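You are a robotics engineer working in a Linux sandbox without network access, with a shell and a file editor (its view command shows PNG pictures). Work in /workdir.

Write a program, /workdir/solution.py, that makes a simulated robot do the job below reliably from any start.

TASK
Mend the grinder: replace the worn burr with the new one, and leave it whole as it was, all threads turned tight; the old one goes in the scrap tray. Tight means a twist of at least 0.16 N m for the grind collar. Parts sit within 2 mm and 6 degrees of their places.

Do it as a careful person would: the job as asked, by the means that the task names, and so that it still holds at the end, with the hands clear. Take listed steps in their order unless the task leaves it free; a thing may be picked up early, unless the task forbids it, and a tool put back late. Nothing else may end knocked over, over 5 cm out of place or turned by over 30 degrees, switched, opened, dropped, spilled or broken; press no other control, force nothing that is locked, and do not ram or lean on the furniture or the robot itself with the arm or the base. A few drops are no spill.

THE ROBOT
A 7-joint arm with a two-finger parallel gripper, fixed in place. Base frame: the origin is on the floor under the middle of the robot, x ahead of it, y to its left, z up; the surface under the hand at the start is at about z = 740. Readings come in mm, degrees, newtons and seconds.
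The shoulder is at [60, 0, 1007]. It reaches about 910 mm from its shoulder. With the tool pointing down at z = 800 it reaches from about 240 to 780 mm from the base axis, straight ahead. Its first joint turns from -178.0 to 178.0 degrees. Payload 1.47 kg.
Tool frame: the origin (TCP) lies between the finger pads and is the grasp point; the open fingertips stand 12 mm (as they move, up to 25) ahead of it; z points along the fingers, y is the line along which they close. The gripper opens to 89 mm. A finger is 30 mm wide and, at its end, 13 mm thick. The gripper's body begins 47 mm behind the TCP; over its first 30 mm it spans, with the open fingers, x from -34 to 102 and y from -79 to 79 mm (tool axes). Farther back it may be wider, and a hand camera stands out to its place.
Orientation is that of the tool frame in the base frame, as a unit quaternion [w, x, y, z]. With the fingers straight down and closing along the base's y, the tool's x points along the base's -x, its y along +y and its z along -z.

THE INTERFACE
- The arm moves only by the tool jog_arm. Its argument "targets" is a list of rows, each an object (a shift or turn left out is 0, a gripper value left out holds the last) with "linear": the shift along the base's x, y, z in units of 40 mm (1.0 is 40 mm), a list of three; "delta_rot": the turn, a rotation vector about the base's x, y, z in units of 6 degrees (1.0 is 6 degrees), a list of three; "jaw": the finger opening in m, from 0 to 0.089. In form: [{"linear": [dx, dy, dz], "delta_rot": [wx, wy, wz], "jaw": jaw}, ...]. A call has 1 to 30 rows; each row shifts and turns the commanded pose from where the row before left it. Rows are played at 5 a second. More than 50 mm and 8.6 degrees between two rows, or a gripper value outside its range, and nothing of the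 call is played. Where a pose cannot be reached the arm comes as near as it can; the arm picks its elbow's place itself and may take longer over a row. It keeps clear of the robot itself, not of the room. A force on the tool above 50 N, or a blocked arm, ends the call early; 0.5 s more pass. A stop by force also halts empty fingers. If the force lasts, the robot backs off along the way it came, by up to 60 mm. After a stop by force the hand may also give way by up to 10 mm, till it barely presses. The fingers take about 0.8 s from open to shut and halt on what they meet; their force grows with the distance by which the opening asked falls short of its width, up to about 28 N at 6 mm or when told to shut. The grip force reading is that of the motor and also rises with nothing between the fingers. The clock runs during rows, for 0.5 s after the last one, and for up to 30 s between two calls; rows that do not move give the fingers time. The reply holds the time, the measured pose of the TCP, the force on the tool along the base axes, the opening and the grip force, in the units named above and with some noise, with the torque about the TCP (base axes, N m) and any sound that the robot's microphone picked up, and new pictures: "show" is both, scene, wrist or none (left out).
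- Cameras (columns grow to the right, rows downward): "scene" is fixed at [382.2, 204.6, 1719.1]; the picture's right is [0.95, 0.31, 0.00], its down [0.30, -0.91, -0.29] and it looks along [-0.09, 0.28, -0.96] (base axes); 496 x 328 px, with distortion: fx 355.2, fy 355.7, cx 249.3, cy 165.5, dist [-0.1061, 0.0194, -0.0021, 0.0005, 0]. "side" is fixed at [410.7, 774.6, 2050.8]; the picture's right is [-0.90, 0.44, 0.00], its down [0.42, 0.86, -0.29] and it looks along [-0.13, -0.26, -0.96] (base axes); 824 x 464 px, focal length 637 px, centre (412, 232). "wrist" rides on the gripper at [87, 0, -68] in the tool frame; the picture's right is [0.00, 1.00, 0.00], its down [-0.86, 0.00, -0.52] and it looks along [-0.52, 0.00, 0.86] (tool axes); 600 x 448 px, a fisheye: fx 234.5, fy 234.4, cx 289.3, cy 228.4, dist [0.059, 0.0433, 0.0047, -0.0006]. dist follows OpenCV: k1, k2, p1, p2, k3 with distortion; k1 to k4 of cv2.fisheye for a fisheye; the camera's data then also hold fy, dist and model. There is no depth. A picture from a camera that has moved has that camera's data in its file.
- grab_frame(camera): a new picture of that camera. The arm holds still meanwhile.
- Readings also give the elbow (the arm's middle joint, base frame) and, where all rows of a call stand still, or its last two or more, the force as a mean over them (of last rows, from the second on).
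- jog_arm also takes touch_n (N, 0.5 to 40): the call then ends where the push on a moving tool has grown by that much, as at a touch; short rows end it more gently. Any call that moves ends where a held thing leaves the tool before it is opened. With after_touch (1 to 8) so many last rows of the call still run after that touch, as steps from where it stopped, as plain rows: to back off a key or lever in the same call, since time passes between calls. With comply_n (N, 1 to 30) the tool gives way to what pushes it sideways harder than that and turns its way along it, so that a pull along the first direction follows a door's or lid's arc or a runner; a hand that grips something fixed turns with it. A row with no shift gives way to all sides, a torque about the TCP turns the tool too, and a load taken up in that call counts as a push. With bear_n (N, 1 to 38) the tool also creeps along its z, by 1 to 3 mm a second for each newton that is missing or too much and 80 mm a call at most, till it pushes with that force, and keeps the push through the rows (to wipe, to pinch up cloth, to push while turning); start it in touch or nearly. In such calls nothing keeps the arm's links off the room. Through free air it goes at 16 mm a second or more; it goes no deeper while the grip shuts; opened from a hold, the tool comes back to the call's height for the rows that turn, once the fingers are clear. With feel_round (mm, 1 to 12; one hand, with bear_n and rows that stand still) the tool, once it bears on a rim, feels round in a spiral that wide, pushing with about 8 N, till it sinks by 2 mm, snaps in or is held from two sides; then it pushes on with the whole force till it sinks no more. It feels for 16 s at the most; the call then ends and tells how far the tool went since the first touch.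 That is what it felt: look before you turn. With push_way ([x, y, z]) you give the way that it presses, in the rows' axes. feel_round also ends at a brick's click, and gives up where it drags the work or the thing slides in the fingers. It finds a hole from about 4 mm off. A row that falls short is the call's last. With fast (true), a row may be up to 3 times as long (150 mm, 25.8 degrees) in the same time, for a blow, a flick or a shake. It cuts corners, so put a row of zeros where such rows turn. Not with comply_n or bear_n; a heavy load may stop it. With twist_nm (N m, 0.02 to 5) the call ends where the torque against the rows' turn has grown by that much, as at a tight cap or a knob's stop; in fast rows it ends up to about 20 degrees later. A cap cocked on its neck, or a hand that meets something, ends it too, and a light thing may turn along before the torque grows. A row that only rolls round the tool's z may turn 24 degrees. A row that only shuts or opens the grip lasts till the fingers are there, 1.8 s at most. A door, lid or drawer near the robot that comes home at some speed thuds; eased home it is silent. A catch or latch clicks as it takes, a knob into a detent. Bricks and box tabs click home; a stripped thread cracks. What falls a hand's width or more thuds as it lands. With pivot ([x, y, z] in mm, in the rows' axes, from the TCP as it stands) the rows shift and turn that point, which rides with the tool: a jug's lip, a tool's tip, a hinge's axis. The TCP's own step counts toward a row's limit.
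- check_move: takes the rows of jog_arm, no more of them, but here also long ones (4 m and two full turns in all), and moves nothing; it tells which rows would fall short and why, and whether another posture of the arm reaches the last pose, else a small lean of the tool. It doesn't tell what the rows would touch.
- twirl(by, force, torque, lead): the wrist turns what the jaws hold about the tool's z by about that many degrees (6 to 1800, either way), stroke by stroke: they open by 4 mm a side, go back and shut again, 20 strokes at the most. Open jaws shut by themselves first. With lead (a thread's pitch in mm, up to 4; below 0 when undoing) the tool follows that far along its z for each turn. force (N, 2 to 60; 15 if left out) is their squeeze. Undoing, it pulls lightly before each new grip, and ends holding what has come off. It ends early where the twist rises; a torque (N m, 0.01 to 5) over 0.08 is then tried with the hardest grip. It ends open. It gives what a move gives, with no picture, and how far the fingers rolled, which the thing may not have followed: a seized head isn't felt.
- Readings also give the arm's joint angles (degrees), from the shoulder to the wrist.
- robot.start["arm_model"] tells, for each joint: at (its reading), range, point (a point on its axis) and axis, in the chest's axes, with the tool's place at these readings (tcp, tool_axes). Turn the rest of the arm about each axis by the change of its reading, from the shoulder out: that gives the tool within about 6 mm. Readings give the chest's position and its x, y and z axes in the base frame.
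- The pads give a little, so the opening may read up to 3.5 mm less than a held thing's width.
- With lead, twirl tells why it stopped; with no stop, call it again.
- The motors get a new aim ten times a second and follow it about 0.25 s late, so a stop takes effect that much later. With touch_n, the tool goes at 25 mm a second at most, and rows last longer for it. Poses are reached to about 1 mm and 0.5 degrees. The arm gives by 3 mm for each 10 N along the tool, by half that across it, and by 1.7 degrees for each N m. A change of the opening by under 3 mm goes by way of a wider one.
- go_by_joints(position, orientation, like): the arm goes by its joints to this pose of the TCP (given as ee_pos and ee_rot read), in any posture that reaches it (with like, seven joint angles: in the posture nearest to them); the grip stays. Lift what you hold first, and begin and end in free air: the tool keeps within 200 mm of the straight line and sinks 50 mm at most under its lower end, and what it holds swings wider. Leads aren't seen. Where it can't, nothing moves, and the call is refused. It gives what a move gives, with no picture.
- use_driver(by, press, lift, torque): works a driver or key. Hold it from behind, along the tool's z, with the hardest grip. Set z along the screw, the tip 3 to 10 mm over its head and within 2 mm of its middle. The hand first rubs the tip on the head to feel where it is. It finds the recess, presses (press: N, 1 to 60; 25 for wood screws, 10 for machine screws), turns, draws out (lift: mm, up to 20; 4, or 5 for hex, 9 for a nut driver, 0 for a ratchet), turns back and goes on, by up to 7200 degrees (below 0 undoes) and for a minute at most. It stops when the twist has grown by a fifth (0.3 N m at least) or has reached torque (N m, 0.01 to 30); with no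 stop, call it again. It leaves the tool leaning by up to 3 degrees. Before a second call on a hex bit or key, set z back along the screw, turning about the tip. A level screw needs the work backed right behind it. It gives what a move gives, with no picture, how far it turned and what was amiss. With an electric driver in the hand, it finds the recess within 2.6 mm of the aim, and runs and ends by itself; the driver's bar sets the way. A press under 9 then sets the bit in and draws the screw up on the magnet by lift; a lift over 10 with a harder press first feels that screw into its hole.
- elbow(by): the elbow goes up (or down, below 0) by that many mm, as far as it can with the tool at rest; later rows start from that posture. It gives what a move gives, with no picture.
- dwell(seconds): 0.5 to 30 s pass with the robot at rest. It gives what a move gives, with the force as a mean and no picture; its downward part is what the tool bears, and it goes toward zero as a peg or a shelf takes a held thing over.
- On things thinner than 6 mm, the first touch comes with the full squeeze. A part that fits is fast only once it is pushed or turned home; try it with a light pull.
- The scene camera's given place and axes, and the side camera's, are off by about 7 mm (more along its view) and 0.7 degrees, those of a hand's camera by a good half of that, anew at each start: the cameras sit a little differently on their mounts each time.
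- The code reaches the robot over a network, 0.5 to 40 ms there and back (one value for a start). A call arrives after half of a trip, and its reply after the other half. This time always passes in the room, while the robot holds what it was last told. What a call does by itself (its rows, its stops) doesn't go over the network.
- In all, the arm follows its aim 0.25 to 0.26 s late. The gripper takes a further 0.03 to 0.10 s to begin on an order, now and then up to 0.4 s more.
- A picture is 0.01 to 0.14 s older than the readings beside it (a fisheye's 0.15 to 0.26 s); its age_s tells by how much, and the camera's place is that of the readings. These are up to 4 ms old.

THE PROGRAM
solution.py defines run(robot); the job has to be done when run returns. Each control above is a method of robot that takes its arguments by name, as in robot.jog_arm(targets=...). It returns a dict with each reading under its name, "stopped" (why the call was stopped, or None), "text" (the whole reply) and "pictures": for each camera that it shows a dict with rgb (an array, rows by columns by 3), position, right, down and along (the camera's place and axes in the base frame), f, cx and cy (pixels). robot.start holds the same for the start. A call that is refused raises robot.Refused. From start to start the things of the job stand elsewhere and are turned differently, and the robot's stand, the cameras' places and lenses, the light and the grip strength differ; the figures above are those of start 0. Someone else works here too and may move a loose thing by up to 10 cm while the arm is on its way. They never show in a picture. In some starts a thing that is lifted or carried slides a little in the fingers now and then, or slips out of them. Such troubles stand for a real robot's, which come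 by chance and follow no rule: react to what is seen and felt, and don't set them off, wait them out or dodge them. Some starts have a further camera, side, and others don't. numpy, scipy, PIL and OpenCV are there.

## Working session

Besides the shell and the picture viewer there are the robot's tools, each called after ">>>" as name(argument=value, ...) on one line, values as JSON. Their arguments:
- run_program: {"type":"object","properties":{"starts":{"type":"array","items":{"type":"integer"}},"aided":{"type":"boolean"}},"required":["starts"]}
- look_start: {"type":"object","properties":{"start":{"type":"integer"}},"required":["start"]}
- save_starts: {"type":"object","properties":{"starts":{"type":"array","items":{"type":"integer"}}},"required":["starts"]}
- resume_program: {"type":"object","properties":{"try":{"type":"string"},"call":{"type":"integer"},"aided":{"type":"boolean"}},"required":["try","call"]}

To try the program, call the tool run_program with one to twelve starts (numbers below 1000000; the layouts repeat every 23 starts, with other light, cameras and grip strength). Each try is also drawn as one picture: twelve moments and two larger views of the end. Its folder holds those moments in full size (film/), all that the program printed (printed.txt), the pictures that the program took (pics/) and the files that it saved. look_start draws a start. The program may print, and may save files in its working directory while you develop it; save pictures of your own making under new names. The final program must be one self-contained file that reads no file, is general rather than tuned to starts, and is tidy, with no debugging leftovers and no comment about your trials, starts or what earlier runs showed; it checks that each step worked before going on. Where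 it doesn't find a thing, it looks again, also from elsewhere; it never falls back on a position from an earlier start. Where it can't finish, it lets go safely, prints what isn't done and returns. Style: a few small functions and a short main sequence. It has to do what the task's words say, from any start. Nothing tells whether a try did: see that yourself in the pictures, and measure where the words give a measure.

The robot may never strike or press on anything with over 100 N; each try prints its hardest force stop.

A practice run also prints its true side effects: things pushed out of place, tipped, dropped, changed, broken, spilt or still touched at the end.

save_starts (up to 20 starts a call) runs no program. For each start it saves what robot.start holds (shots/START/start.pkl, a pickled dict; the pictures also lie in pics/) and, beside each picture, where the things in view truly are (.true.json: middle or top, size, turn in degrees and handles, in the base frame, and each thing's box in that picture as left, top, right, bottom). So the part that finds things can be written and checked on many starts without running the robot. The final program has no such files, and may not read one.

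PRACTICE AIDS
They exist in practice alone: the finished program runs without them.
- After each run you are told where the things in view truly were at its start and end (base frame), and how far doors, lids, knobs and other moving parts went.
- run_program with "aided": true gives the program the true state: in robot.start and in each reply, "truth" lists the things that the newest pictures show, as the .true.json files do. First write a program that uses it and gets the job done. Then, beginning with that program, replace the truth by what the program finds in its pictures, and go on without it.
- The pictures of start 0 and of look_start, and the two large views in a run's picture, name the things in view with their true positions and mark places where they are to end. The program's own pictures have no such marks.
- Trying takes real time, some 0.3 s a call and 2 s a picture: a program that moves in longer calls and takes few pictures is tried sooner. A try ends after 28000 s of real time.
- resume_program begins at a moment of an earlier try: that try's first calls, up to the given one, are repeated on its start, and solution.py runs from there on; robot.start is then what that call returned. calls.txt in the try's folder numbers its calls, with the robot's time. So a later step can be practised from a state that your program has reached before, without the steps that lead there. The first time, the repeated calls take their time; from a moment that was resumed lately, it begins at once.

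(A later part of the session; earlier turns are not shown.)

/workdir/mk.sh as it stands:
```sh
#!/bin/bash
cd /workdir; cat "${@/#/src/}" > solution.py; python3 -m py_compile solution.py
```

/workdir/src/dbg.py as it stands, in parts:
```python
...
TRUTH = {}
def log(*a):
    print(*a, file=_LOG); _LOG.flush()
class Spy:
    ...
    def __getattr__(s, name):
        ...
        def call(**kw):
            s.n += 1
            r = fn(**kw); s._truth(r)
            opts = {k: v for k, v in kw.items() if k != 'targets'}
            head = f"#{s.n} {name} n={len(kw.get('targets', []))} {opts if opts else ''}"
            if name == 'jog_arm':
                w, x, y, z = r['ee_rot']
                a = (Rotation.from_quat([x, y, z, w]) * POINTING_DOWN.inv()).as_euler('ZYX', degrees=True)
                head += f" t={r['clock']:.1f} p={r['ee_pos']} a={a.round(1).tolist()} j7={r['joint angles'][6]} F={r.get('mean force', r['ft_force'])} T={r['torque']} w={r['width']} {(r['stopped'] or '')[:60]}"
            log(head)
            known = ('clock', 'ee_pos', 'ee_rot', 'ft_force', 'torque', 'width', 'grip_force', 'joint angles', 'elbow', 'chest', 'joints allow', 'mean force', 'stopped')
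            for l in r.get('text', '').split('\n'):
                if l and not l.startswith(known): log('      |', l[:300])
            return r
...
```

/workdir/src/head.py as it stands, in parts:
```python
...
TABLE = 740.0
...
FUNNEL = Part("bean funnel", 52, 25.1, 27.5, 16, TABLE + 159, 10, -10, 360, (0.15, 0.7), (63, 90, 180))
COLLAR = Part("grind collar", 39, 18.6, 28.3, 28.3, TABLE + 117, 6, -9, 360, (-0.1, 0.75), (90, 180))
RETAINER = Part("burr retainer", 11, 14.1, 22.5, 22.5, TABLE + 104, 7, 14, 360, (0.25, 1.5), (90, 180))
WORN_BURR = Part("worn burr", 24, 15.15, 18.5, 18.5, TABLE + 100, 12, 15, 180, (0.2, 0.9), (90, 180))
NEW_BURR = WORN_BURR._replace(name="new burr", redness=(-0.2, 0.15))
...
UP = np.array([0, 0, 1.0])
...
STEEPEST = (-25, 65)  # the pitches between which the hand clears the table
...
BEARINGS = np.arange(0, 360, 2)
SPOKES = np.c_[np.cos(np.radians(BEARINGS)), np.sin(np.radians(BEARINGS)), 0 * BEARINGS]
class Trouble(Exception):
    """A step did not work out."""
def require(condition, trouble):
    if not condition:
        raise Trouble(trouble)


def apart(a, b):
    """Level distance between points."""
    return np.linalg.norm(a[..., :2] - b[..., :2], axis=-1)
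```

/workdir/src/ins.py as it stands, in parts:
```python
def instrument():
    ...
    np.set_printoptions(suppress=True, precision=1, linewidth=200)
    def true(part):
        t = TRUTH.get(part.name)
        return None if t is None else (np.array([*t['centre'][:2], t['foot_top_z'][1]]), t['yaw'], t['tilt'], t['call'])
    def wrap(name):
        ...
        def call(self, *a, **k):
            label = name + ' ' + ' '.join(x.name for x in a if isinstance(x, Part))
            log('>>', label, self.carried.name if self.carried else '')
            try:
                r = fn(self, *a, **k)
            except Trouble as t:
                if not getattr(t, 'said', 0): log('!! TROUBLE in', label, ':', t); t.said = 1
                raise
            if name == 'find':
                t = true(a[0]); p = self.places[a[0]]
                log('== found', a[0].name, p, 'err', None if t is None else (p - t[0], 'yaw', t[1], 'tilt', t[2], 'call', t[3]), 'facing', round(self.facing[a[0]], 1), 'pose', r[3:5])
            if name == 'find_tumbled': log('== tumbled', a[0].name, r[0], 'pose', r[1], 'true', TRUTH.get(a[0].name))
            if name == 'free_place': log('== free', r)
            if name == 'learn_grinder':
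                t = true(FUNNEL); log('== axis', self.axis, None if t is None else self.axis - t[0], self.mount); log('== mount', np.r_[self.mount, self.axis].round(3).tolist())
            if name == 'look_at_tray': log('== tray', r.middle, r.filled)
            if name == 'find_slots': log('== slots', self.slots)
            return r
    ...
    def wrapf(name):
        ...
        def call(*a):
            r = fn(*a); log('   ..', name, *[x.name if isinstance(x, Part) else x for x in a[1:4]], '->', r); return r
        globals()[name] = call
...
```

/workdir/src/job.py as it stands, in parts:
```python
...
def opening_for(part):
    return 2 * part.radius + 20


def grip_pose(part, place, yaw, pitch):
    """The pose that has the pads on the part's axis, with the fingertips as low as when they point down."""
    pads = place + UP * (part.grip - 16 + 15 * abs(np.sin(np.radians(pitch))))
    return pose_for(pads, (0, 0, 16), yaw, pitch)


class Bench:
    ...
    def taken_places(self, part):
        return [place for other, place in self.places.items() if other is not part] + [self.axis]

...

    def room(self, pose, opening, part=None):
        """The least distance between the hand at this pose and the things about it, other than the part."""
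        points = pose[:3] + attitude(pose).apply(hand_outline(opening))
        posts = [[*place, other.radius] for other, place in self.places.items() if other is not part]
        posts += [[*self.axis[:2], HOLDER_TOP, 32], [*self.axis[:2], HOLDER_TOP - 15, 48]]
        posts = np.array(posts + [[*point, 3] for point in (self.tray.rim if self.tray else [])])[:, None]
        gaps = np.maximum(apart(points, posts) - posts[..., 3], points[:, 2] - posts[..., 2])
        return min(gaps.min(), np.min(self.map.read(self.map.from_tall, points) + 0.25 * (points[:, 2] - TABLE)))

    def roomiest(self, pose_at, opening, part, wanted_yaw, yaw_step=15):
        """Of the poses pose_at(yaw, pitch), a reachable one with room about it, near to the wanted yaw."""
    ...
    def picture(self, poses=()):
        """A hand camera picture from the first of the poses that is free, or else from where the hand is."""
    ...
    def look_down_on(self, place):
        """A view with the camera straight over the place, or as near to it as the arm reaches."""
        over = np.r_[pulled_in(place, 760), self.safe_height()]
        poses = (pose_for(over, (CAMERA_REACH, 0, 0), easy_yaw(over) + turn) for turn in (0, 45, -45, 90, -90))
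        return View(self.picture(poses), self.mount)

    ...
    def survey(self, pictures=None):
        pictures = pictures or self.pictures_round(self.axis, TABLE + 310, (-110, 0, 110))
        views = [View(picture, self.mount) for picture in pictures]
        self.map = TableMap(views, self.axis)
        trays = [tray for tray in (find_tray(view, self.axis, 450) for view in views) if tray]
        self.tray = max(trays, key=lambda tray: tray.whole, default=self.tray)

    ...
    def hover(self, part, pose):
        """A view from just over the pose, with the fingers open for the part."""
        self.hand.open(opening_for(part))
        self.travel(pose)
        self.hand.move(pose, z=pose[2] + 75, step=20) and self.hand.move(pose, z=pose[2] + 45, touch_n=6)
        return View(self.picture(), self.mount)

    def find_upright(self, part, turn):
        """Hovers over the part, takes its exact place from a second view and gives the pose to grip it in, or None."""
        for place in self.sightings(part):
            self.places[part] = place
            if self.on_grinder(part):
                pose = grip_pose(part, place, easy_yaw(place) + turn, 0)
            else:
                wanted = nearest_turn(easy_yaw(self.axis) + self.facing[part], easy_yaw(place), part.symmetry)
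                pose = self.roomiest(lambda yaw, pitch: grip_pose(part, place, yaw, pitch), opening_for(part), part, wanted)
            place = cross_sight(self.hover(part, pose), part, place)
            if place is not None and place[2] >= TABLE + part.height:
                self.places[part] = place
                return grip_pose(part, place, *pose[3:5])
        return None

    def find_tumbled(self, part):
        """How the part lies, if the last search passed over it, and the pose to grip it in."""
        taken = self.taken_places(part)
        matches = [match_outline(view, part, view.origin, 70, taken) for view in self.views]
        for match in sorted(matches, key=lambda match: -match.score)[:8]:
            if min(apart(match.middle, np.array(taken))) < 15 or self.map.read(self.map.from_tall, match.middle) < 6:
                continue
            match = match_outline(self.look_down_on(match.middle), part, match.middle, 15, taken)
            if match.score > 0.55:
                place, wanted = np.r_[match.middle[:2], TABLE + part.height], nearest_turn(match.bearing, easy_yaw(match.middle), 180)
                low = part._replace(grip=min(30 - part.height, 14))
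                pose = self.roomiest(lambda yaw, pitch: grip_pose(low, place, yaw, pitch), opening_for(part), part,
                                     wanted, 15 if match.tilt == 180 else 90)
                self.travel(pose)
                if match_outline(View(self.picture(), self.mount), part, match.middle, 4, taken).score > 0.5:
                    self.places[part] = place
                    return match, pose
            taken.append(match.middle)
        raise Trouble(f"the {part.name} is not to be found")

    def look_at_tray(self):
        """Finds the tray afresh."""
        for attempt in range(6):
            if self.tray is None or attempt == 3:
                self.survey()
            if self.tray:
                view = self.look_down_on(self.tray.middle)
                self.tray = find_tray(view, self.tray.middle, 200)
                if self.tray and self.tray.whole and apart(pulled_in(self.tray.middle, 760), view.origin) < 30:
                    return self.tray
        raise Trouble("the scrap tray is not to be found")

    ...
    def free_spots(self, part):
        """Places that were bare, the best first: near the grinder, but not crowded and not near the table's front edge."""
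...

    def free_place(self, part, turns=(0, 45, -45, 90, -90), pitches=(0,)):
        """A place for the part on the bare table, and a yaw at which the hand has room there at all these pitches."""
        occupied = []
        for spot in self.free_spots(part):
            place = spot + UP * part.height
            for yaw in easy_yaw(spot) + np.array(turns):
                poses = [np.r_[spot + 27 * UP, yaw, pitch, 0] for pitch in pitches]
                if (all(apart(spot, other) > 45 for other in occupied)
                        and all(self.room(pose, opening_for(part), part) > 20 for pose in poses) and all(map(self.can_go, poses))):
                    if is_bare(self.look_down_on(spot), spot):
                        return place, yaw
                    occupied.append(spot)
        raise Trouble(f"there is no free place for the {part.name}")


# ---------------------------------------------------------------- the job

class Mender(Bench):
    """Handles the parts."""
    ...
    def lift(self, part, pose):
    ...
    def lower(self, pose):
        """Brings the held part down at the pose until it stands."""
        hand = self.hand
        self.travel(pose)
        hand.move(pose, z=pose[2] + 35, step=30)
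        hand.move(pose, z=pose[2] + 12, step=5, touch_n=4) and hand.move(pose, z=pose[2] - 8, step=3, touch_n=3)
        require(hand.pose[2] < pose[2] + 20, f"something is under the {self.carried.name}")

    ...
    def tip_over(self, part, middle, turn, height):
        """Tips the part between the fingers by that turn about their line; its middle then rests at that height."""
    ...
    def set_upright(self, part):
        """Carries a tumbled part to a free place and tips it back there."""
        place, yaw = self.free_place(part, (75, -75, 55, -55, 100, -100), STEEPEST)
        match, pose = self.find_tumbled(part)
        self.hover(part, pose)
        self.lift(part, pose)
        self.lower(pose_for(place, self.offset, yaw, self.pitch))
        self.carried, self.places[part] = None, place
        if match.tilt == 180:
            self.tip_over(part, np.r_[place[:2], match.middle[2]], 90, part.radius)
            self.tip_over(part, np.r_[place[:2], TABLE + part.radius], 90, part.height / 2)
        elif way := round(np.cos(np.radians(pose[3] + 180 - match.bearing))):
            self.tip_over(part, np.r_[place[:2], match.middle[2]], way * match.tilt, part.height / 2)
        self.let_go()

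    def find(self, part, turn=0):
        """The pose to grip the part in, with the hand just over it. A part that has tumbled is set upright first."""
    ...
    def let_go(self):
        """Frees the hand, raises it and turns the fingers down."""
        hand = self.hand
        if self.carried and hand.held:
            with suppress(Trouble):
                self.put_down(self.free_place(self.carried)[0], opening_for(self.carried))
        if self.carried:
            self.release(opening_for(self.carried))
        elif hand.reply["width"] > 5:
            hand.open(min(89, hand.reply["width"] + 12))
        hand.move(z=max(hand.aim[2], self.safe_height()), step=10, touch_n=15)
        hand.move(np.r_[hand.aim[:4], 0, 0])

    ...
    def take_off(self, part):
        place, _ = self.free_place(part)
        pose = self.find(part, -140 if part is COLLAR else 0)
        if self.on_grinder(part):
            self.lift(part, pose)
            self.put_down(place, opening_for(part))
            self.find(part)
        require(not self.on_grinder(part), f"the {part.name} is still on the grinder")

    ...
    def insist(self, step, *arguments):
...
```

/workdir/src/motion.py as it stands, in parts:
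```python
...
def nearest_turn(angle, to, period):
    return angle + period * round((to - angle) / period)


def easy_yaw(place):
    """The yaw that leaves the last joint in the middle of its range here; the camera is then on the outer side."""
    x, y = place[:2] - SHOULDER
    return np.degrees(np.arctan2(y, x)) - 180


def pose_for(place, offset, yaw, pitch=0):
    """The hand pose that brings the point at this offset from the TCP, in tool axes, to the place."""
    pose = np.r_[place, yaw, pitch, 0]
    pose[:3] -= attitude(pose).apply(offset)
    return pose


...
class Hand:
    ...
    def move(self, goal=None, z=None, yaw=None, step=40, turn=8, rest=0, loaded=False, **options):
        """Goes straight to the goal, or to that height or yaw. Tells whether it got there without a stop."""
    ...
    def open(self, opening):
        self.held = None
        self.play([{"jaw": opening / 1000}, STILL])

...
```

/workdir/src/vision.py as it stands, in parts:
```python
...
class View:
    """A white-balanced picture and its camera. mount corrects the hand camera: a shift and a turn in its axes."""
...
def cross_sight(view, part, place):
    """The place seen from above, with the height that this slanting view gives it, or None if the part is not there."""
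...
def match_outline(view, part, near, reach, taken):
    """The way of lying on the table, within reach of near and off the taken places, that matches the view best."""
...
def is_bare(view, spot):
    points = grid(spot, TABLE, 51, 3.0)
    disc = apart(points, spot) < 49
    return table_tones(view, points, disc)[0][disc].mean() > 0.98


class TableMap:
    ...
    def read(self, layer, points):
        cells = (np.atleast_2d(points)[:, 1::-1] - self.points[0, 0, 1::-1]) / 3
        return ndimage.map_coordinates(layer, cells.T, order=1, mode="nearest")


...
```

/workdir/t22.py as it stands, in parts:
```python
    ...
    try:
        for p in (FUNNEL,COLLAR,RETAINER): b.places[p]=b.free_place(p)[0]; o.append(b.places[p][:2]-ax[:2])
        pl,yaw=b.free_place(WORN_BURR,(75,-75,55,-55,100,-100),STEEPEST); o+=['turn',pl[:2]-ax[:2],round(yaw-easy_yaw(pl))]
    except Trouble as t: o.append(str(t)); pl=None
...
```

View /workdir/v/a.png

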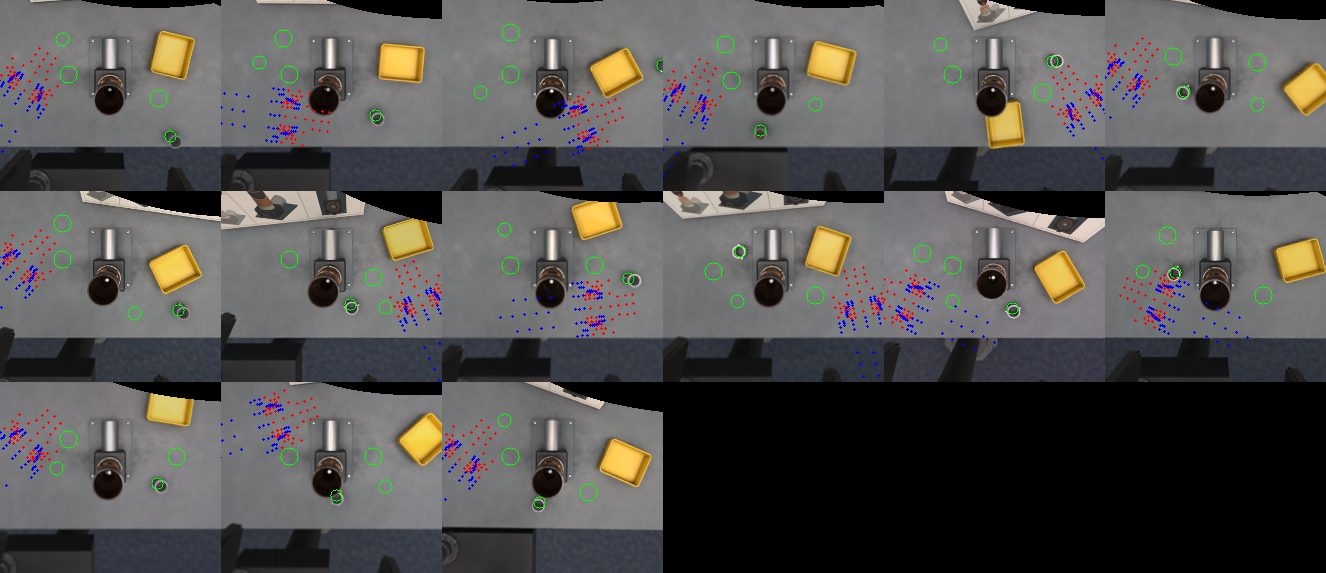

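```bash
cd /workdir; python3 - <<'E'
def sub(path, old, new, count=1):
    s=open(path).read(); assert s.count(old)>=1, (path, old[:60]); open(path,'w').write(s.replace(old,new,count))
J='src/job.py'
sub(J,'def room(self, pose, opening, part=None):','def room(self, pose, opening, part=None, strangers=()):')
sub(J,'''        posts = np.array(posts + [[*point, 3]''','''        posts += [[*thing[:2], TABLE + 50, 20] for thing in strangers]
        posts = np.array(posts + [[*point, 3]''')
sub(J,'''                if (all(apart(spot, other) > 45 for other in occupied)
                        and all(self.room(pose, opening_for(part), part) > 20 for pose in poses) and all(map(self.can_go, poses))):
''','''                roomy = all(self.room(pose, opening_for(part), part, self.map.things) > 20 for pose in poses)
                if roomy and all(apart(spot, other) > 45 for other in occupied) and all(map(self.can_go, poses)):
''')
E
time python3 t22.py
cat > src/x3.py <<'E'

def run(robot):
    """tips each part with the robot's own quarter turn, then lets the program recover it"""
    np.set_printoptions(suppress=True, precision=1)
    m = Mender(robot); h = m.hand; m.axis = np.array([220, 530, 899.]); m.mount = np.array([-0.4, 0.8, 5.5, 0.1, -0.1, -0.4])
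    log('== mount', np.r_[m.mount, m.axis].tolist())
    h.move(z=900); robot.grab_frame(camera='scene'); m.survey()
    for p in (FUNNEL, COLLAR, RETAINER, NEW_BURR, WORN_BURR):
        t = TRUTH[p.name]; m.places[p] = np.r_[t['centre'][:2], t['foot_top_z'][1]].astype(float)
    def state(part):
        robot.grab_frame(camera='scene'); t = TRUTH[part.name]; return t['centre'], t['tilt']
    for part, quarters in PLAN:
        try:
            place, yaw = m.free_place(part, (75, -75, 55, -55, 100, -100), STEEPEST)
            m.lift(part, m.find(part)); m.lower(pose_for(place, m.offset, yaw, m.pitch)); m.carried, m.places[part] = None, place
            hs = [part.height / 2, part.radius, part.height / 2]
            for k in range(abs(quarters)):
                m.tip_over(part, np.r_[place[:2], TABLE + hs[k]], 90 * np.sign(quarters), hs[k + 1])
            m.let_go(); h.move(z=950); a = state(part); n = robot.n; log('TIPPED', part.name, a)
            m.insist(m.find, part); h.move(z=950)
            print(part.name, quarters, n, a, '->', robot.n, state(part))
        except Trouble as t:
            print('trouble', part.name, t); m.let_go()
E
echo 'PLAN = [(NEW_BURR, 1), (RETAINER, 2), (COLLAR, -1), (FUNNEL, 1)]' > src/plan.py; ./mk.sh head.py vision.py motion.py job.py x3.py plan.py ins.py dbg.py
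```

```text
1 [120. 480.] [-126.   18.] [144. -54.] [-144.  126.] turn [-162. -108.] 55
12 [170. 480.] [-126.   18.] [-144.  126.] [-216.   54.] turn [-126. -108.] -100
15 [ 70. 530.] [-126.   18.] [-126.  144.] [-216.  -36.] turn [-126. -126.] 75
17 [120. 430.] [-126.    0.] [-144.  108.] [126. -72.] turn [288. -90.] 55
18 [220. 580.] [-126.   18.] [144. -36.] [-162.  108.] turn [ 252. -126.] 55
4 [170. 530.] [126.  54.] [-126.   72.] [126. -72.] turn [-234.  -72.] -55
22 [220. 530.] [-144.   36.] [-144.  144.] [  72. -126.] turn [-270.   18.] -55
6 [270. 480.] [-126.   36.] [126. -18.] [ 162. -108.] turn [270. -90.] 55
9 [170. 530.] [-126.   18.] [126.  18.] [-144.  126.] turn [ 126. -108.] -55
10 [170. 530.] [126. -72.] [-180.    0.] [-108.  -90.] turn [ 270. -108.] 55
13 [220. 630.] [-126.   18.] [-216.   54.] [-126.  -90.] turn [-252.  -90.] 55
14 [120. 530.] [-144.  108.] [144. -72.] [-216.    0.] turn [-162. -108.] -75
19 [220. 480.] [-126.   72.] [198.  18.] [-162.  -18.] turn [-252.   54.] -55
21 [170. 530.] [126.  18.] [-126.   18.] [162. -72.] turn [-162.  126.] -75
2 [220. 430.] [-126.   18.] [108. -90.] [-144.  126.] turn [-252.  144.] -75
real	0m8.085s
user	0m7.345s
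sys	0m1.008s
```

>>> resume_program(try="017_start0", call=300, aided=true)

```text
start 0: the program ran to its end; ended at 579 s after 207 calls; force stops 0; side effects: none; picture: runs/022_start0/film.png
truly, at the start (base frame, mm): new burr middle [371.0, 433.0, 752.0], turned -114.0 degrees; bean funnel middle [220.0, 530.0, 873.0], turned 0.0 degrees; grind collar middle [220.0, 530.0, 837.0], turned 0.0 degrees; worn burr middle [220.0, 530.0, 828.0], turned 0.0 degrees; scrap tray top [375.0, 561.0, 744.0], turned 26.0 degrees; grinder leaflet middle [257.0, 782.0, 873.0], turned 2.0 degrees
truly, at the end (base frame, mm): new burr middle [508.0, 404.0, 752.0], turned -129.0 degrees; burr retainer middle [52.0, 445.0, 745.0], turned -51.0 degrees; bean funnel middle [159.0, 410.0, 766.0], turned -67.0 degrees; grind collar middle [85.0, 535.0, 759.0], turned 30.0 degrees; worn burr middle [220.0, 531.0, 828.0], turned 0.0 degrees; scrap tray top [375.0, 561.0, 744.0], turned 26.0 degrees; scrap tray middle [375.0, 561.0, 754.0], turned 26.0 degrees; pump barrel middle [742.0, 580.0, 825.0], turned 0.0 degrees; pump spring middle [792.0, 580.0, 770.0], turned 0.0 degrees; drying stand middle [820.0, 580.0, 773.0], turned 0.0 degrees; pump plunger middle [842.0, 580.0, 779.0], turned 0.0 degrees
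new burr 1 56 ([-50.0, 585.0, 759.0], 90) -> 185 ([508.0, 404.0, 752.0], 0)
trouble burr retainer there is no free place for the burr retainer
trouble grind collar there is no free place for the grind collar
trouble bean funnel there is no free place for the bean funnel
```

```bash
cd /workdir; grep -v -E "^#|^ +\| (taken|every row)|find_face.*None" runs/022_start0/log.txt | cut -c1-250 | head -70; grep -c "fall short" runs/022_start0/log.txt
```

```text
== mount [-0.4, 0.8, 5.5, 0.1, -0.1, -0.4, 220.0, 530.0, 899.0]
      | stops so far: 3, the hardest at 50 N
>> survey  
      | stops so far: 3, the hardest at 50 N
      | stops so far: 3, the hardest at 50 N
      | stops so far: 3, the hardest at 50 N
      | stops so far: 3, the hardest at 50 N
      | stops so far: 3, the hardest at 50 N
      | stops so far: 3, the hardest at 50 N
>> free_place new burr 
      | stops so far: 3, the hardest at 50 N
      | stops so far: 3, the hardest at 50 N
   .. is_bare [-50. 584. 740.] -> True
== free (array([-50., 584., 764.]), np.float64(-134.33296348220557))
>> find new burr 
      | stops so far: 3, the hardest at 50 N
      | stops so far: 3, the hardest at 50 N
   .. find_face new burr [371. 433. 764.] 130 -> [371.  432.8 763.7]
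      | stops so far: 3, the hardest at 50 N
      | stops so far: 3, the hardest at 50 N
      | stops so far: 3, the hardest at 50 N
      | stops so far: 3, the hardest at 50 N
      | stops so far: 3, the hardest at 50 N
   .. cross_sight new burr [371.  432.8 764. ] -> [371.  432.8 764. ]
== found new burr [371.  432.8 764. ] err (array([-0. , -0.2,  0. ]), 'yaw', -114.0, 'tilt', 0, 'call', 31) facing 66.6 pose [-70.2   0. ]
>> lift new burr 
      | stops so far: 3, the hardest at 50 N
      | stops so far: 3, the hardest at 50 N
      | stops so far: 3, the hardest at 50 N
      | stops so far: 3, the hardest at 50 N
      | stops so far: 3, the hardest at 50 N
      | stops so far: 3, the hardest at 50 N
      | stops so far: 3, the hardest at 50 N
      | stops so far: 3, the hardest at 50 N
      | stops so far: 3, the hardest at 50 N
      | stops so far: 3, the hardest at 50 N
      | stops so far: 3, the hardest at 50 N
      | stops so far: 3, the hardest at 50 N
      | stops so far: 3, the hardest at 50 N
>> tip_over new burr 
      | stops so far: 3, the hardest at 50 N
      | stops so far: 3, the hardest at 50 N
      | stops so far: 3, the hardest at 50 N
      | stops so far: 3, the hardest at 50 N
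      | stops so far: 3, the hardest at 50 N
      | stops so far: 3, the hardest at 50 N
      | stops so far: 3, the hardest at 50 N
>> let_go  
      | stops so far: 3, the hardest at 50 N
      | stops so far: 3, the hardest at 50 N
      | stops so far: 3, the hardest at 50 N
      | stops so far: 3, the hardest at 50 N
TIPPED new burr ([-50.0, 585.0, 759.0], 90)
>> find new burr 
      | stops so far: 3, the hardest at 50 N
      | stops so far: 3, the hardest at 50 N
>> survey  
      | stops so far: 3, the hardest at 50 N
      | stops so far: 3, the hardest at 50 N
      | stops so far: 3, the hardest at 50 N
      | stops so far: 3, the hardest at 50 N
      | stops so far: 3, the hardest at 50 N
      | stops so far: 3, the hardest at 50 N
      | stops so far: 3, the hardest at 50 N
      | stops so far: 3, the hardest at 50 N
      | stops so far: 3, the hardest at 50 N
      | stops so far: 3, the hardest at 50 N
      | stops so far: 3, the hardest at 50 N
      | stops so far: 3, the hardest at 50 N
      | stops so far: 3, the hardest at 50 N
6
```

View /workdir/runs/022_start0/film.png

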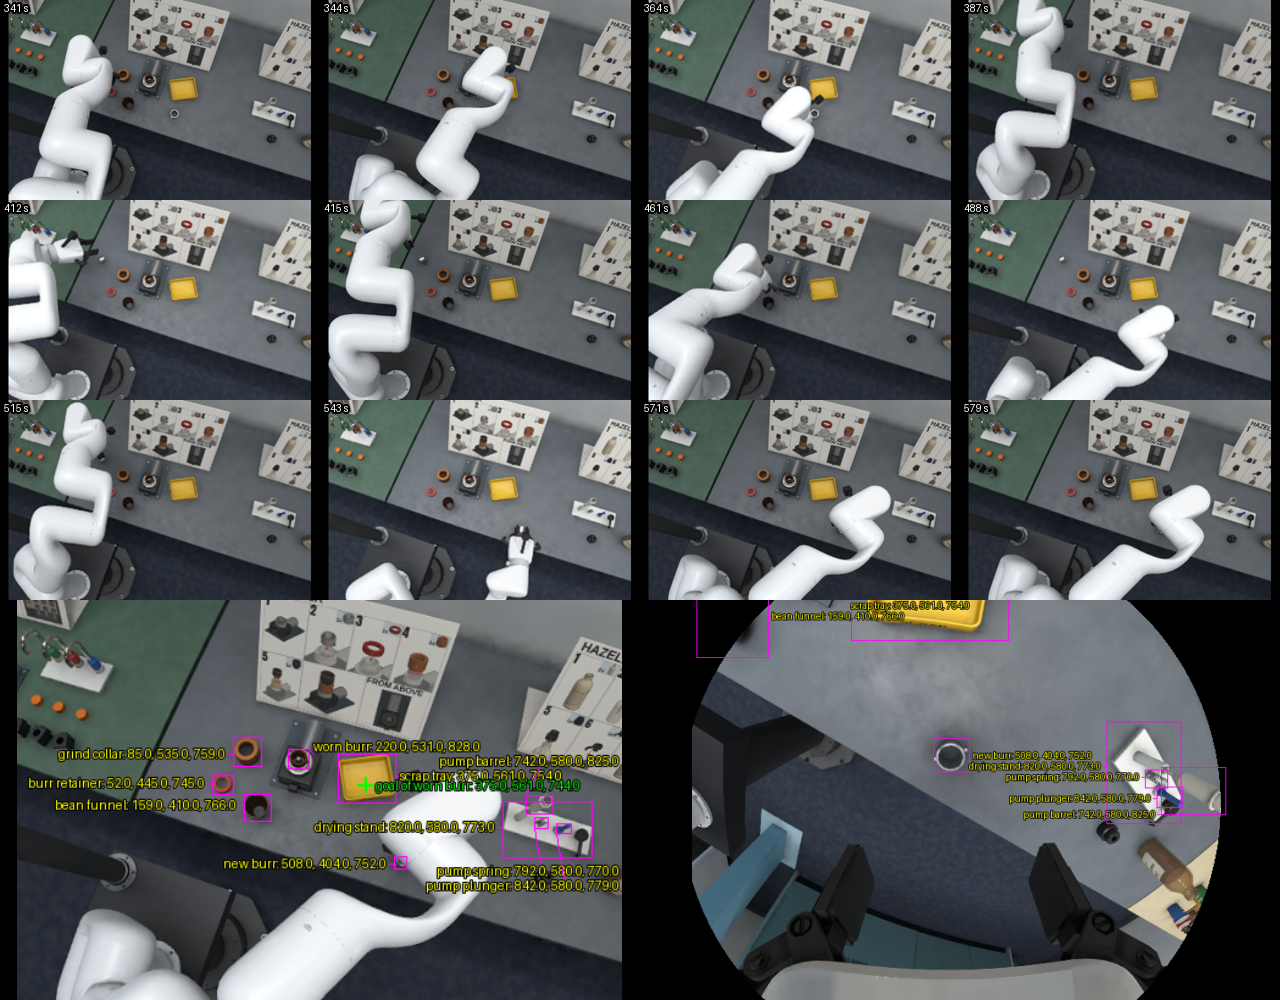

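```bash
cd /workdir; sed -i "s/'mean force', 'stopped')/'mean force', 'stopped', 'stops so far', 'taken', 'every row')/" src/dbg.py; grep -E "match_outline|== tumbled|== free|TROUBLE" runs/022_start0/log.txt | sed -E 's/np.float64//g; s/array//g; s/([0-9]\.[0-9]{2})[0-9]+/\1/g' | cut -c1-170 | tail -32; python3 - <<'E'
def sub(path, old, new, count=1):
    s=open(path).read(); assert s.count(old)>=1, (path, old[:60]); open(path,'w').write(s.replace(old,new,count))
J='src/job.py'
s=open(J).read(); a=s.index('    def free_place('); b=s.index('# ---------------------------------------------------------------- the job')
open(J,'w').write(s[:a]+'''    def working_yaw(self, spot, part, tipping):
        """A yaw at which the hand has room at the spot to set the part down, or to tip it; None if there is none."""
        turns, pitches = ((70, 55, 85, 100), STEEPEST) if tipping else ((0, 45, 90), [0])
        strangers = self.map.things[apart(self.map.things, spot) > 35]
        for yaw in easy_yaw(spot) + np.outer(turns, (1, -1)).ravel():
            poses = [np.r_[spot[:2], TABLE + 27, yaw, pitch, 0] for pitch in pitches]
            if all(self.room(pose, opening_for(part), part, strangers) > 14 for pose in poses) and all(map(self.can_go, poses)):
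                return yaw
        return None

    def free_place(self, part, tipping=False):
        """A place for the part on the bare table, with room for the hand."""
        occupied = []
        for spot in self.free_spots(part):
            if all(apart(spot, other) > 45 for other in occupied) and self.working_yaw(spot, part, tipping) is not None:
                if is_bare(self.look_down_on(spot), spot):
                    return spot + UP * part.height
                occupied.append(spot)
        raise Trouble(f"there is no free place for the {part.name}")


'''+s[b:])
sub(J,'''        """A view from just over the pose, with the fingers open for the part."""''','''        """Goes to just over the pose, with the fingers open for the part."""''')
sub(J,'''z=pose[2] + 45, touch_n=6)
        return View(self.picture(), self.mount)
''','''z=pose[2] + 45, touch_n=6)
''')
sub(J,'''            place = cross_sight(self.hover(part, pose), part, place)
''','''            self.hover(part, pose)
            place = cross_sight(View(self.picture(), self.mount), part, place)
''')
sub(J,'''        """Carries a tumbled part to a free place and tips it back there."""
        place, yaw = self.free_place(part, (75, -75, 55, -55, 100, -100), STEEPEST)
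        match, pose = self.find_tumbled(part)
        self.hover(part, pose)
''','''        """Brings a tumbled part to where the hand has room, and tips it back there."""
        match, pose = self.find_tumbled(part)
        place = self.places[part]
        if self.working_yaw(place, part, tipping=True) is None:
            place = self.free_place(part, tipping=True)
        yaw = self.working_yaw(place, part, tipping=True)
        self.hover(part, pose)
''')
sub(J,'self.free_place(self.carried)[0]','self.free_place(self.carried)')
sub(J,'place, _ = self.free_place(part)','place = self.free_place(part)')
sub('src/x3.py','place, yaw = m.free_place(part, (75, -75, 55, -55, 100, -100), STEEPEST)','m.survey(); place = m.places[part] if m.working_yaw(m.places[part], part, True) is not None else m.free_place(part, True); yaw = m.working_yaw(place, part, True)')
sub('t22.py','b.free_place(p)[0]','b.free_place(p)')
sub('t22.py','pl,yaw=b.free_place(WORN_BURR,(75,-75,55,-55,100,-100),STEEPEST);',"pl=b.free_place(WORN_BURR,True); yaw=b.working_yaw(pl,WORN_BURR,True); o+=[sum(b.working_yaw(s,COLLAR,True) is not None for s in b.free_spots(WORN_BURR))];")
E
python3 t22.py; echo 'PLAN = [(RETAINER, 2), (COLLAR, -1), (FUNNEL, 1)]' > src/plan.py; ./mk.sh head.py vision.py motion.py job.py x3.py plan.py ins.py dbg.py
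```

```text
== free (([-50., 584., 764.]), (-134.33))
== free (([508., 404., 764.]), (-82.95))
   .. match_outline new burr [-49.2 580.  954.8] 70 -> Match(score=np.float32(0.68), middle=([-50.2, 586. , 758.5]), tilt=90, bearing=230)
   .. match_outline new burr [-57.9 578.6 955. ] 70 -> Match(score=np.float32(0.67), middle=([-48.9, 585.7, 758.5]), tilt=90, bearing=230)
   .. match_outline new burr [-146.6  643.   956.3] 70 -> Match(score=np.float32(0.34), middle=([-124.5,  638.9,  758.5]), tilt=90, bearing=0)
   .. match_outline new burr [215.1 612.2 953.4] 70 -> Match(score=np.float32(0.59), middle=([221.1, 582.9, 758.5]), tilt=90, bearing=0)
   .. match_outline new burr [-111.2  736.3  955.5] 70 -> Match(score=np.float32(0.32), middle=([-121.3,  737.3,  758.5]), tilt=90, bearing=0)
   .. match_outline new burr [326.4 570.6 954. ] 70 -> Match(score=np.float32(0.54), middle=([270. , 591.8, 758.5]), tilt=90, bearing=0)
   .. match_outline new burr [292.9 527.4 953.8] 70 -> Match(score=np.float32(0.42), middle=([268.7, 588.8, 758.5]), tilt=90, bearing=0)
   .. match_outline new burr [256.1 592.4 954.1] 70 -> Match(score=np.float32(0.60), middle=([215.8, 587.3, 758.5]), tilt=90, bearing=0)
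   .. match_outline new burr [181.  590.4 954.2] 70 -> Match(score=np.float32(0.60), middle=([225.3, 587.4, 758.5]), tilt=90, bearing=0)
   .. match_outline new burr [143.2 525.2 954.8] 70 -> Match(score=np.float32(0.43), middle=([195.6, 567.5, 758.5]), tilt=90, bearing=320)
   .. match_outline new burr [180.3 460.5 956.1] 70 -> Match(score=np.float32(0.44), middle=([215.6, 485.7, 758.5]), tilt=90, bearing=90)
   .. match_outline new burr [254.8 460.3 955.1] 70 -> Match(score=np.float32(0.44), middle=([225.5, 484.5, 758.5]), tilt=90, bearing=90)
   .. match_outline new burr [219.8 525.5 954.4] 70 -> Match(score=np.float32(0.44), middle=([218.8, 594. , 758.5]), tilt=90, bearing=90)
   .. match_outline new burr [-50.2 586.  758.5] 15 -> Match(score=np.float32(0.65), middle=([-50.2, 585.1, 758.5]), tilt=90, bearing=230)
   .. match_outline new burr [-50.2 585.1 758.5] 4 -> Match(score=np.float32(0.64), middle=([-50.6, 585.6, 758.5]), tilt=90, bearing=50)
== tumbled new burr Match(score=np.float32(0.65), middle=([-50.2, 585.1, 758.5]), tilt=90, bearing=230) pose [ -50.2  585.1  770.  -130.     0.     0. ] true {'name': 'ne
!! TROUBLE in free_place burr retainer : there is no free place for the burr retainer
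!! TROUBLE in free_place grind collar : there is no free place for the grind collar
!! TROUBLE in free_place bean funnel : there is no free place for the bean funnel
1 [120. 480.] [-126.   18.] [144. -54.] [-144.  126.] 36 turn [-126.  -90.] -100
12 [170. 480.] [-126.   18.] [-144.  126.] [-216.   54.] 36 turn [ 234. -126.] 85
15 [ 70. 530.] [-126.   18.] [-126.  144.] [-216.  -36.] 27 turn [-108. -108.] -100
17 [120. 430.] [-126.    0.] [-144.  108.] [126. -72.] 77 turn [-252.  144.] -70
18 [220. 580.] [-126.   18.] [144. -36.] [-162.  108.] 72 turn [234. -90.] 55
4 [170. 530.] [126.  54.] [-126.   72.] [126. -72.] 69 turn [-216.  126.] -85
22 [220. 530.] [-144.   36.] [-144.  144.] [  72. -126.] 75 turn [-126.  -90.] 55
6 [270. 480.] [-126.   36.] [144. -36.] [ 180. -126.] 65 turn [-126.  -90.] 55
9 [170. 530.] [-126.   18.] [126.  18.] [-144.  126.] 59 turn [ 126. -108.] -55
10 [170. 530.] [126. -72.] [-180.    0.] [-108.  -90.] 56 turn [ 252. -126.] 70
13 [220. 630.] [-126.   18.] [-216.   54.] [-126.  -90.] 23 turn [-234.  -72.] 55
14 [120. 530.] [-144.  108.] [126. -72.] [108.  72.] 22 turn [-234.  -54.] -55
19 [220. 480.] [-126.   72.] [198.  18.] [-144.  -36.] 112 turn [-144.  180.] -85
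21 [170. 530.] [126.  18.] [-126.   18.] [162. -72.] 117 turn [-144.  144.] -70
2 [220. 430.] [-126.   18.] [108. -90.] [-144.  126.] 38 turn [-252.    0.] -55
0 [220. 530.] [  0. 126.] [-108.   72.] [  54. -126.] 72 turn [-216.   90.] -55
```

```bash
cd /workdir; python3 - <<'E'
def sub(path, old, new, count=1):
    s=open(path).read(); assert s.count(old)>=1, (path, old[:60]); open(path,'w').write(s.replace(old,new,count))
J='src/job.py'
s=open(J).read(); a=s.index('    def find_tumbled('); b=s.index('    def look_at_tray')
open(J,'w').write(s[:a]+'''    def find_tumbled(self, part):
        """How the part lies: the outline in the last search's views that holds best from above and from aside."""
        taken, matches = self.taken_places(part), []
        guesses = [match_outline(view, part, view.origin, 70, taken) for view in self.views]
        for guess in sorted(guesses, key=lambda guess: -guess.score):
            fresh = all(apart(guess.middle, match.middle) > 20 for match in matches)
            if fresh and len(matches) < 4 and self.map.read(self.map.from_tall, guess.middle) > 6:
                match = match_outline(self.look_down_on(guess.middle), part, guess.middle, 15, taken)
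                across = 70 * SPOKES[BEARINGS == (match.bearing + 90) % 360][0]
                aside = max(match.middle + across, match.middle - across, key=lambda place: apart(place, self.axis))
                check = match_outline(self.look_down_on(aside), part, match.middle, 4, taken)
                matches.append(match._replace(score=min(match.score, check.score)))
        require(any(match.score > 0.45 for match in matches), f"the {part.name} is not to be found")
        return max(matches, key=lambda match: match.score)

'''+s[b:])
sub(J,'''        match, pose = self.find_tumbled(part)
        place = self.places[part]
''','''        match = self.find_tumbled(part)
        place = self.places[part] = np.r_[match.middle[:2], TABLE + part.height]
        low = part._replace(grip=min(30 - part.height, 14))
        pose = self.roomiest(lambda yaw, pitch: grip_pose(low, place, yaw, pitch), opening_for(part), part,
                             nearest_turn(match.bearing, easy_yaw(place), 180), 15 if match.tilt == 180 else 90)
''')
sub('src/ins.py',"log('== tumbled', a[0].name, r[0], 'pose', r[1], 'true', TRUTH.get(a[0].name))","t = TRUTH.get(a[0].name, {}); log('== tumbled', a[0].name, fmt(r), 'true', t.get('centre'), t.get('tilt'))")
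sub('src/ins.py',"'->', r); return r","'->', fmt(r)); return r")
sub('src/ins.py',"    def true(part):","    def fmt(r): return f'{r.score:.2f} {r.middle} {r.tilt} {r.bearing}' if isinstance(r, Match) else r\n    def true(part):")
E
./mk.sh head.py vision.py motion.py job.py x3.py plan.py ins.py dbg.py
```

```text
(no output)
```

>>> resume_program(try="017_start0", call=300, aided=true)

```text
start 0: the program ran to its end; ended at 1448 s after 962 calls; force stops 0; side effects: grinder funnel is still touched; picture: runs/023_start0/film.png
truly, at the start (base frame, mm): new burr middle [371.0, 433.0, 752.0], turned -114.0 degrees; bean funnel middle [220.0, 530.0, 873.0], turned 0.0 degrees; grind collar middle [220.0, 530.0, 837.0], turned 0.0 degrees; worn burr middle [220.0, 530.0, 828.0], turned 0.0 degrees; scrap tray top [375.0, 561.0, 744.0], turned 26.0 degrees; grinder leaflet middle [257.0, 782.0, 873.0], turned 2.0 degrees
truly, at the end (base frame, mm): new burr middle [371.0, 433.0, 752.0], turned -114.0 degrees; burr retainer middle [491.0, 403.0, 745.0], turned 146.0 degrees; bean funnel middle [100.0, 433.0, 794.0], turned 139.0 degrees; grind collar middle [-31.0, 511.0, 759.0], turned -85.0 degrees; worn burr middle [220.0, 531.0, 828.0], turned 0.0 degrees; scrap tray top [375.0, 561.0, 744.0], turned 26.0 degrees; scrap tray middle [375.0, 561.0, 754.0], turned 26.0 degrees; grinder leaflet middle [257.0, 782.0, 873.0], turned 2.0 degrees
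burr retainer 2 78 ([-16.0, 620.0, 745.0], 180) -> 270 ([491.0, 403.0, 745.0], 0)
grind collar -1 324 ([-32.0, 512.0, 769.0], 90) -> 474 ([-31.0, 511.0, 759.0], 0)
CRASH YX", pose[3:], degrees=True) * POINTING_DOWN
           ~~~~~~~~~~~~~~~~~~~~~~~~~~~~~~~~~~~~~~~~~~~~~~~~~~~^~~~~~~~~~~~~~~
  File "scipy/spatial/transform/_rotation.pyx", line 2692, in scipy.spatial.transform._rotation.Rotation.__mul__
  File "scipy/spatial/transform/_rotation.pyx", line 870, in scipy.spatial.transform._rotation.Rotation.__init__
ValueError: Found zero norm quaternions in `quat`.
```

```bash
cd /workdir; grep -E "match_outline.* (15|4) ->|== tumbled|== free|TROUBLE|TIPPED|cross_sight|find_face.*\]$|>> tip|Error|line [0-9]+, in [a-z]" runs/023_start0/log.txt | cut -c1-150 | sed 's/   \.\. //' | tail -75
```

```text
cross_sight grind collar [ 84.5 535.1 779. ] -> [ 84.5 535.1 779. ]
>> tip_over grind collar 
TIPPED grind collar ([-32.0, 512.0, 769.0], 90)
match_outline grind collar [-32.1 511.5 768.3] 15 -> 0.80 [-32.2 511.4 768.3] 90 50
match_outline grind collar [-32.2 511.4 768.3] 4 -> 0.78 [-31.6 511.2 768.3] 90 50
match_outline grind collar [130.9 252.2 768.3] 15 -> 0.29 [132.8 246.3 768.3] 90 80
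match_outline grind collar [132.8 246.3 768.3] 4 -> 0.21 [132.8 244.6 768.3] 90 90
match_outline grind collar [215.8 602.3 768.3] 15 -> 0.41 [221.5 597.4 768.3] 90 0
match_outline grind collar [221.5 597.4 768.3] 4 -> 0.24 [220.5 597.4 768.3] 90 350
match_outline grind collar [266.1 601.3 768.3] 15 -> 0.49 [256.5 606.9 768.3] 90 0
match_outline grind collar [256.5 606.9 768.3] 4 -> 0.39 [255.5 612.6 768.3] 90 170
== tumbled grind collar 0.78 [-32.2 511.4 768.3] 90 50 true [-32.0, 512.0, 769.0] 90
>> tip_over grind collar 
find_face grind collar [-32.2 511.4 779. ] 130 -> [-31.4 510.7 779.3]
cross_sight grind collar [-31.4 510.7 779. ] -> [-31.4 510.7 779. ]
== free [-32. 620. 792.]
find_face bean funnel [159. 410. 792.] 130 -> [159.1 409.7 792.7]
cross_sight bean funnel [159.1 409.7 792. ] -> [159.1 409.7 792. ]
>> tip_over bean funnel 
TIPPED bean funnel ([-32.0, 619.0, 768.0], 90)
find_face bean funnel [187. 551. 792.] 130 -> [227.7 525.9 798.7]
find_face bean funnel [227.7 525.9 792. ] 12 -> [218.8 531.2 793.6]
find_face bean funnel [295. 530. 792.] 130 -> [203.4 531.5 799.4]
find_face bean funnel [182.5 595.  792. ] 130 -> [228.7 516.1 799.8]
find_face bean funnel [145. 530. 792.] 130 -> [237.1 530.9 799.1]
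match_outline bean funnel [-32.  619.2 767.5] 15 -> 0.88 [-32.  619.  767.5] 90 180
match_outline bean funnel [-32.  619.  767.5] 4 -> 0.77 [-32.  618.6 767.5] 90 180
match_outline bean funnel [243.7 511.8 766.4] 15 -> 0.08 [235.9 501.1 767.5] 90 130
match_outline bean funnel [235.9 501.1 767.5] 4 -> 0.00 [236.7 501.2 767.5] 90 280
match_outline bean funnel [391.8 559.6 767.5] 15 -> 0.46 [401.3 562.3 767.5] 90 290
match_outline bean funnel [401.3 562.3 767.5] 4 -> 0.41 [406.7 564.  767.5] 90 290
match_outline bean funnel [359.5 533.5 766.4] 15 -> 0.47 [361.4 533.4 767.5] 90 200
match_outline bean funnel [361.4 533.4 767.5] 4 -> 0.44 [362.1 528.2 766.4] 63 200
== tumbled bean funnel 0.77 [-32.  619.  767.5] 90 180 true [-32.0, 619.0, 768.0] 90
== free [112. 422. 792.]
find_face bean funnel [295. 530. 792.] 130 -> [203.5 530.6 799.5]
find_face bean funnel [257.5 595.  792. ] 130 -> [212.  516.1 798.4]
find_face bean funnel [182.5 595.  792. ] 130 -> [228.7 516.  800.3]
find_face bean funnel [145. 530. 792.] 130 -> [237.1 530.7 799.5]
match_outline bean funnel [ 99.8 433.7 767.5] 15 -> 0.77 [ 99.7 433.6 767.5] 90 230
match_outline bean funnel [ 99.7 433.6 767.5] 4 -> 0.70 [100.5 433.3 767.5] 90 230
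match_outline bean funnel [356.7 558.5 767.5] 15 -> 0.46 [352.7 558.4 766.4] 63 110
match_outline bean funnel [352.7 558.4 766.4] 4 -> 0.41 [357.7 557.2 766.4] 63 90
match_outline bean funnel [390.3 559.8 767.5] 15 -> 0.48 [396.  557.7 767.5] 90 30
match_outline bean funnel [396.  557.7 767.5] 4 -> 0.39 [399.1 556.2 767.5] 90 120
match_outline bean funnel [361.4 532.8 766.4] 15 -> 0.47 [364.2 533.6 767.5] 90 200
match_outline bean funnel [364.2 533.6 767.5] 4 -> 0.35 [363.9 528.4 766.4] 63 200
== tumbled bean funnel 0.70 [ 99.7 433.6 767.5] 90 230 true [100.0, 433.0, 768.0] 90
!! TROUBLE in free_place bean funnel : there is no free place for the bean funnel
find_face bean funnel [295. 530. 792.] 130 -> [203.7 531.2 799.1]
find_face bean funnel [257.5 595.  792. ] 130 -> [212.1 516.2 798.8]
find_face bean funnel [182.5 595.  792. ] 130 -> [229.1 516.7 799.4]
find_face bean funnel [145. 530. 792.] 130 -> [237.5 530.9 799. ]
match_outline bean funnel [ 99.8 433.7 767.5] 15 -> 0.78 [ 99.7 433.5 767.5] 90 230
match_outline bean funnel [ 99.7 433.5 767.5] 4 -> 0.68 [100.4 433.2 767.5] 90 230
match_outline bean funnel [389.4 559.6 767.5] 15 -> 0.48 [395.1 558.5 766.4] 63 30
match_outline bean funnel [395.1 558.5 766.4] 4 -> 0.37 [398.3 558.9 767.5] 90 290
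match_outline bean funnel [356.8 558.3 767.5] 15 -> 0.46 [352.9 556.2 766.4] 63 110
match_outline bean funnel [352.9 556.2 766.4] 4 -> 0.43 [357.9 555.9 766.4] 63 90
match_outline bean funnel [364.3 532.5 767.5] 15 -> 0.46 [361.3 532.3 767.5] 90 200
match_outline bean funnel [361.3 532.3 767.5] 4 -> 0.42 [360.2 526.8 767.5] 90 200
== tumbled bean funnel 0.68 [ 99.7 433.5 767.5] 90 230 true [100.0, 433.0, 768.0] 90
== free [-32. 620. 792.]
  File "solution.py", line 1018, in run
  File "solution.py", line 925, in run
  File "solution.py", line 883, in insist
  File "solution.py", line 944, in call
  File "solution.py", line 774, in find
  File "solution.py", line 944, in call
  File "solution.py", line 759, in set_upright
  File "solution.py", line 356, in pose_for
  File "solution.py", line 340, in attitude
  File "scipy/spatial/transform/_rotation.pyx", line 2692, in scipy.spatial.transform._rotation.Rotation.__mul__
  File "scipy/spatial/transform/_rotation.pyx", line 870, in scipy.spatial.transform._rotation.Rotation.__init__
ValueError: Found zero norm quaternions in `quat`.
```

```bash
cd /workdir; grep -n -E "is_bare|fall short|TROUBLE|== free|TIPPED" runs/023_start0/log.txt | cut -c1-330 | tail -22; n=$(grep -n "TIPPED burr retainer" runs/023_start0/log.txt | cut -d: -f1); sed -n "$((n-22)),$((n))p" runs/023_start0/log.txt | cut -c1-175
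```

```text
37:   .. is_bare [-14. 620. 740.] -> True
38:== free [-14. 620. 751.]
93:TIPPED burr retainer ([-16.0, 620.0, 745.0], 180)
284:      | would fall short: row 2, 3 (row 2: the arm is stretched; short by 12.0 mm and 1.0 degrees; another posture of the arm reaches the last pose)
291:   .. is_bare [490. 404. 740.] -> True
292:== free [490. 404. 751.]
365:   .. is_bare [-32. 512. 740.] -> True
366:== free [-32. 512. 779.]
409:TIPPED grind collar ([-32.0, 512.0, 769.0], 90)
630:   .. is_bare [-32. 620. 740.] -> True
631:== free [-32. 620. 792.]
675:TIPPED bean funnel ([-32.0, 619.0, 768.0], 90)
860:   .. is_bare [112. 422. 740.] -> True
861:== free [112. 422. 792.]
1060:!! TROUBLE in free_place bean funnel : there is no free place for the bean funnel
1249:   .. is_bare [-32. 620. 740.] -> True
1250:== free [-32. 620. 792.]
1253:      | would fall short: row 2 (row 2: the arm would meet the robot's body; short by 41.0 mm and 56.0 degrees; another posture of the arm reaches the last pose)
>> tip_over burr retainer 
#60 jog_arm n=2  t=405.5 p=[-14.7, 620.0, 764.1] a=[-168.2, -0.1, -0.0] j7=106.5 F=[0.4, -0.05, -0.06] T=[0.03, -0.02, 0.02] w=55.9 
#61 jog_arm n=5  t=407.2 p=[-11.6, 620.6, 777.9] a=[-168.0, -25.0, -0.1] j7=88.9 F=[0.5, -0.3, 0.3] T=[0.01, 0.05, -0.01] w=55.9 
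#62 jog_arm n=3 {'touch_n': 4} t=408.3 p=[-11.1, 620.7, 768.8] a=[-168.1, -25.0, -0.2] j7=88.6 F=[0.0, 0.4, -0.1] T=[-0.01, 0.01, 0.02] w=55.9 
#63 jog_arm n=3  t=409.8 p=[-11.1, 620.7, 768.7] a=[-168.1, -25.0, -0.2] j7=88.6 F=[0.04, -0.22, 0.22] T=[-0.02, 0.02, 0.04] w=45.6 
#64 jog_arm n=4  t=411.1 p=[-11.4, 621.2, 795.3] a=[-168.0, -25.0, -0.1] j7=88.9 F=[-0.6, -0.8, -0.3] T=[-0.01, -0.01, 0.01] w=45.6 
#65 jog_arm n=15  t=414.6 p=[-36.9, 615.1, 791.6] a=[-168.1, 65.2, 0.1] j7=135.3 F=[-0.8, 0.1, -0.3] T=[0.01, 0.0, 0.0] w=45.6 
#66 jog_arm n=12 {'touch_n': 3} t=417.4 p=[-36.2, 614.3, 767.3] a=[-168.1, 65.1, 0.1] j7=136.8 F=[0.0, -0.6, 0.5] T=[0.0, -0.03, -0.07] w=45.6 stopped in row 11: the force on 
>> tip_over burr retainer 
#67 jog_arm n=2  t=418.5 p=[-36.2, 614.3, 767.2] a=[-168.1, 65.1, 0.1] j7=136.8 F=[-0.03, -0.14, 0.37] T=[-0.05, 0.01, 0.0] w=56.2 
#68 jog_arm n=16  t=422.4 p=[-2.5, 622.8, 777.5] a=[-168.2, -24.8, 0.3] j7=88.8 F=[0.1, -0.4, 0.3] T=[0.02, -0.02, 0.02] w=56.2 
#69 jog_arm n=3 {'touch_n': 4} t=423.5 p=[-3.6, 621.7, 768.8] a=[-168.3, -24.7, 0.3] j7=88.7 F=[-0.3, -0.1, -0.6] T=[0.0, 0.03, 0.04] w=56.2 
#70 jog_arm n=3  t=425.3 p=[-3.8, 622.1, 768.9] a=[-168.1, -24.8, -0.2] j7=88.6 F=[0.07, 0.07, 0.11] T=[0.01, 0.0, 0.03] w=44.9 
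#71 jog_arm n=4  t=426.6 p=[-2.6, 622.2, 795.5] a=[-168.1, -24.8, -0.2] j7=88.8 F=[0.8, 0.6, 0.3] T=[0.0, -0.04, -0.03] w=44.9 
#72 jog_arm n=15  t=430.2 p=[-20.0, 619.6, 782.1] a=[-167.9, 64.8, 0.2] j7=135.9 F=[0.0, -0.3, -0.2] T=[-0.02, 0.02, 0.01] w=44.9 
#73 jog_arm n=12 {'touch_n': 3} t=432.5 p=[-21.2, 620.3, 763.7] a=[-167.9, 64.7, 0.2] j7=136.6 F=[-0.4, 0.2, 0.8] T=[-0.01, 0.01, 0.0] w=44.9 stopped in row 9: the force on th
>> let_go  
#74 jog_arm n=2  t=433.6 p=[-20.9, 619.4, 763.7] a=[-168.1, 64.7, -0.1] j7=136.8 F=[-0.12, -0.14, 0.23] T=[-0.01, 0.02, 0.0] w=57.5 
#75 jog_arm n=13 {'touch_n': 15} t=439.3 p=[-20.8, 620.5, 891.9] a=[-168.1, 64.7, -0.1] j7=128.5 F=[0.9, -0.5, -0.7] T=[-0.02, -0.01, 0.04] w=57.5 
#76 jog_arm n=9  t=441.6 p=[-22.7, 620.1, 892.7] a=[-167.8, 0.4, -0.2] j7=100.2 F=[-0.8, 0.1, 0.4] T=[0.02, -0.05, 0.0] w=57.5 
#77 jog_arm n=2  t=442.6 p=[-21.6, 620.0, 950.2] a=[-168.1, 0.1, 0.0] j7=98.4 F=[0.1, 0.1, -0.8] T=[0.02, -0.03, -0.02] w=57.5 
#78 grab_frame n=0 {'camera': 'scene'}
TIPPED burr retainer ([-16.0, 620.0, 745.0], 180)
```

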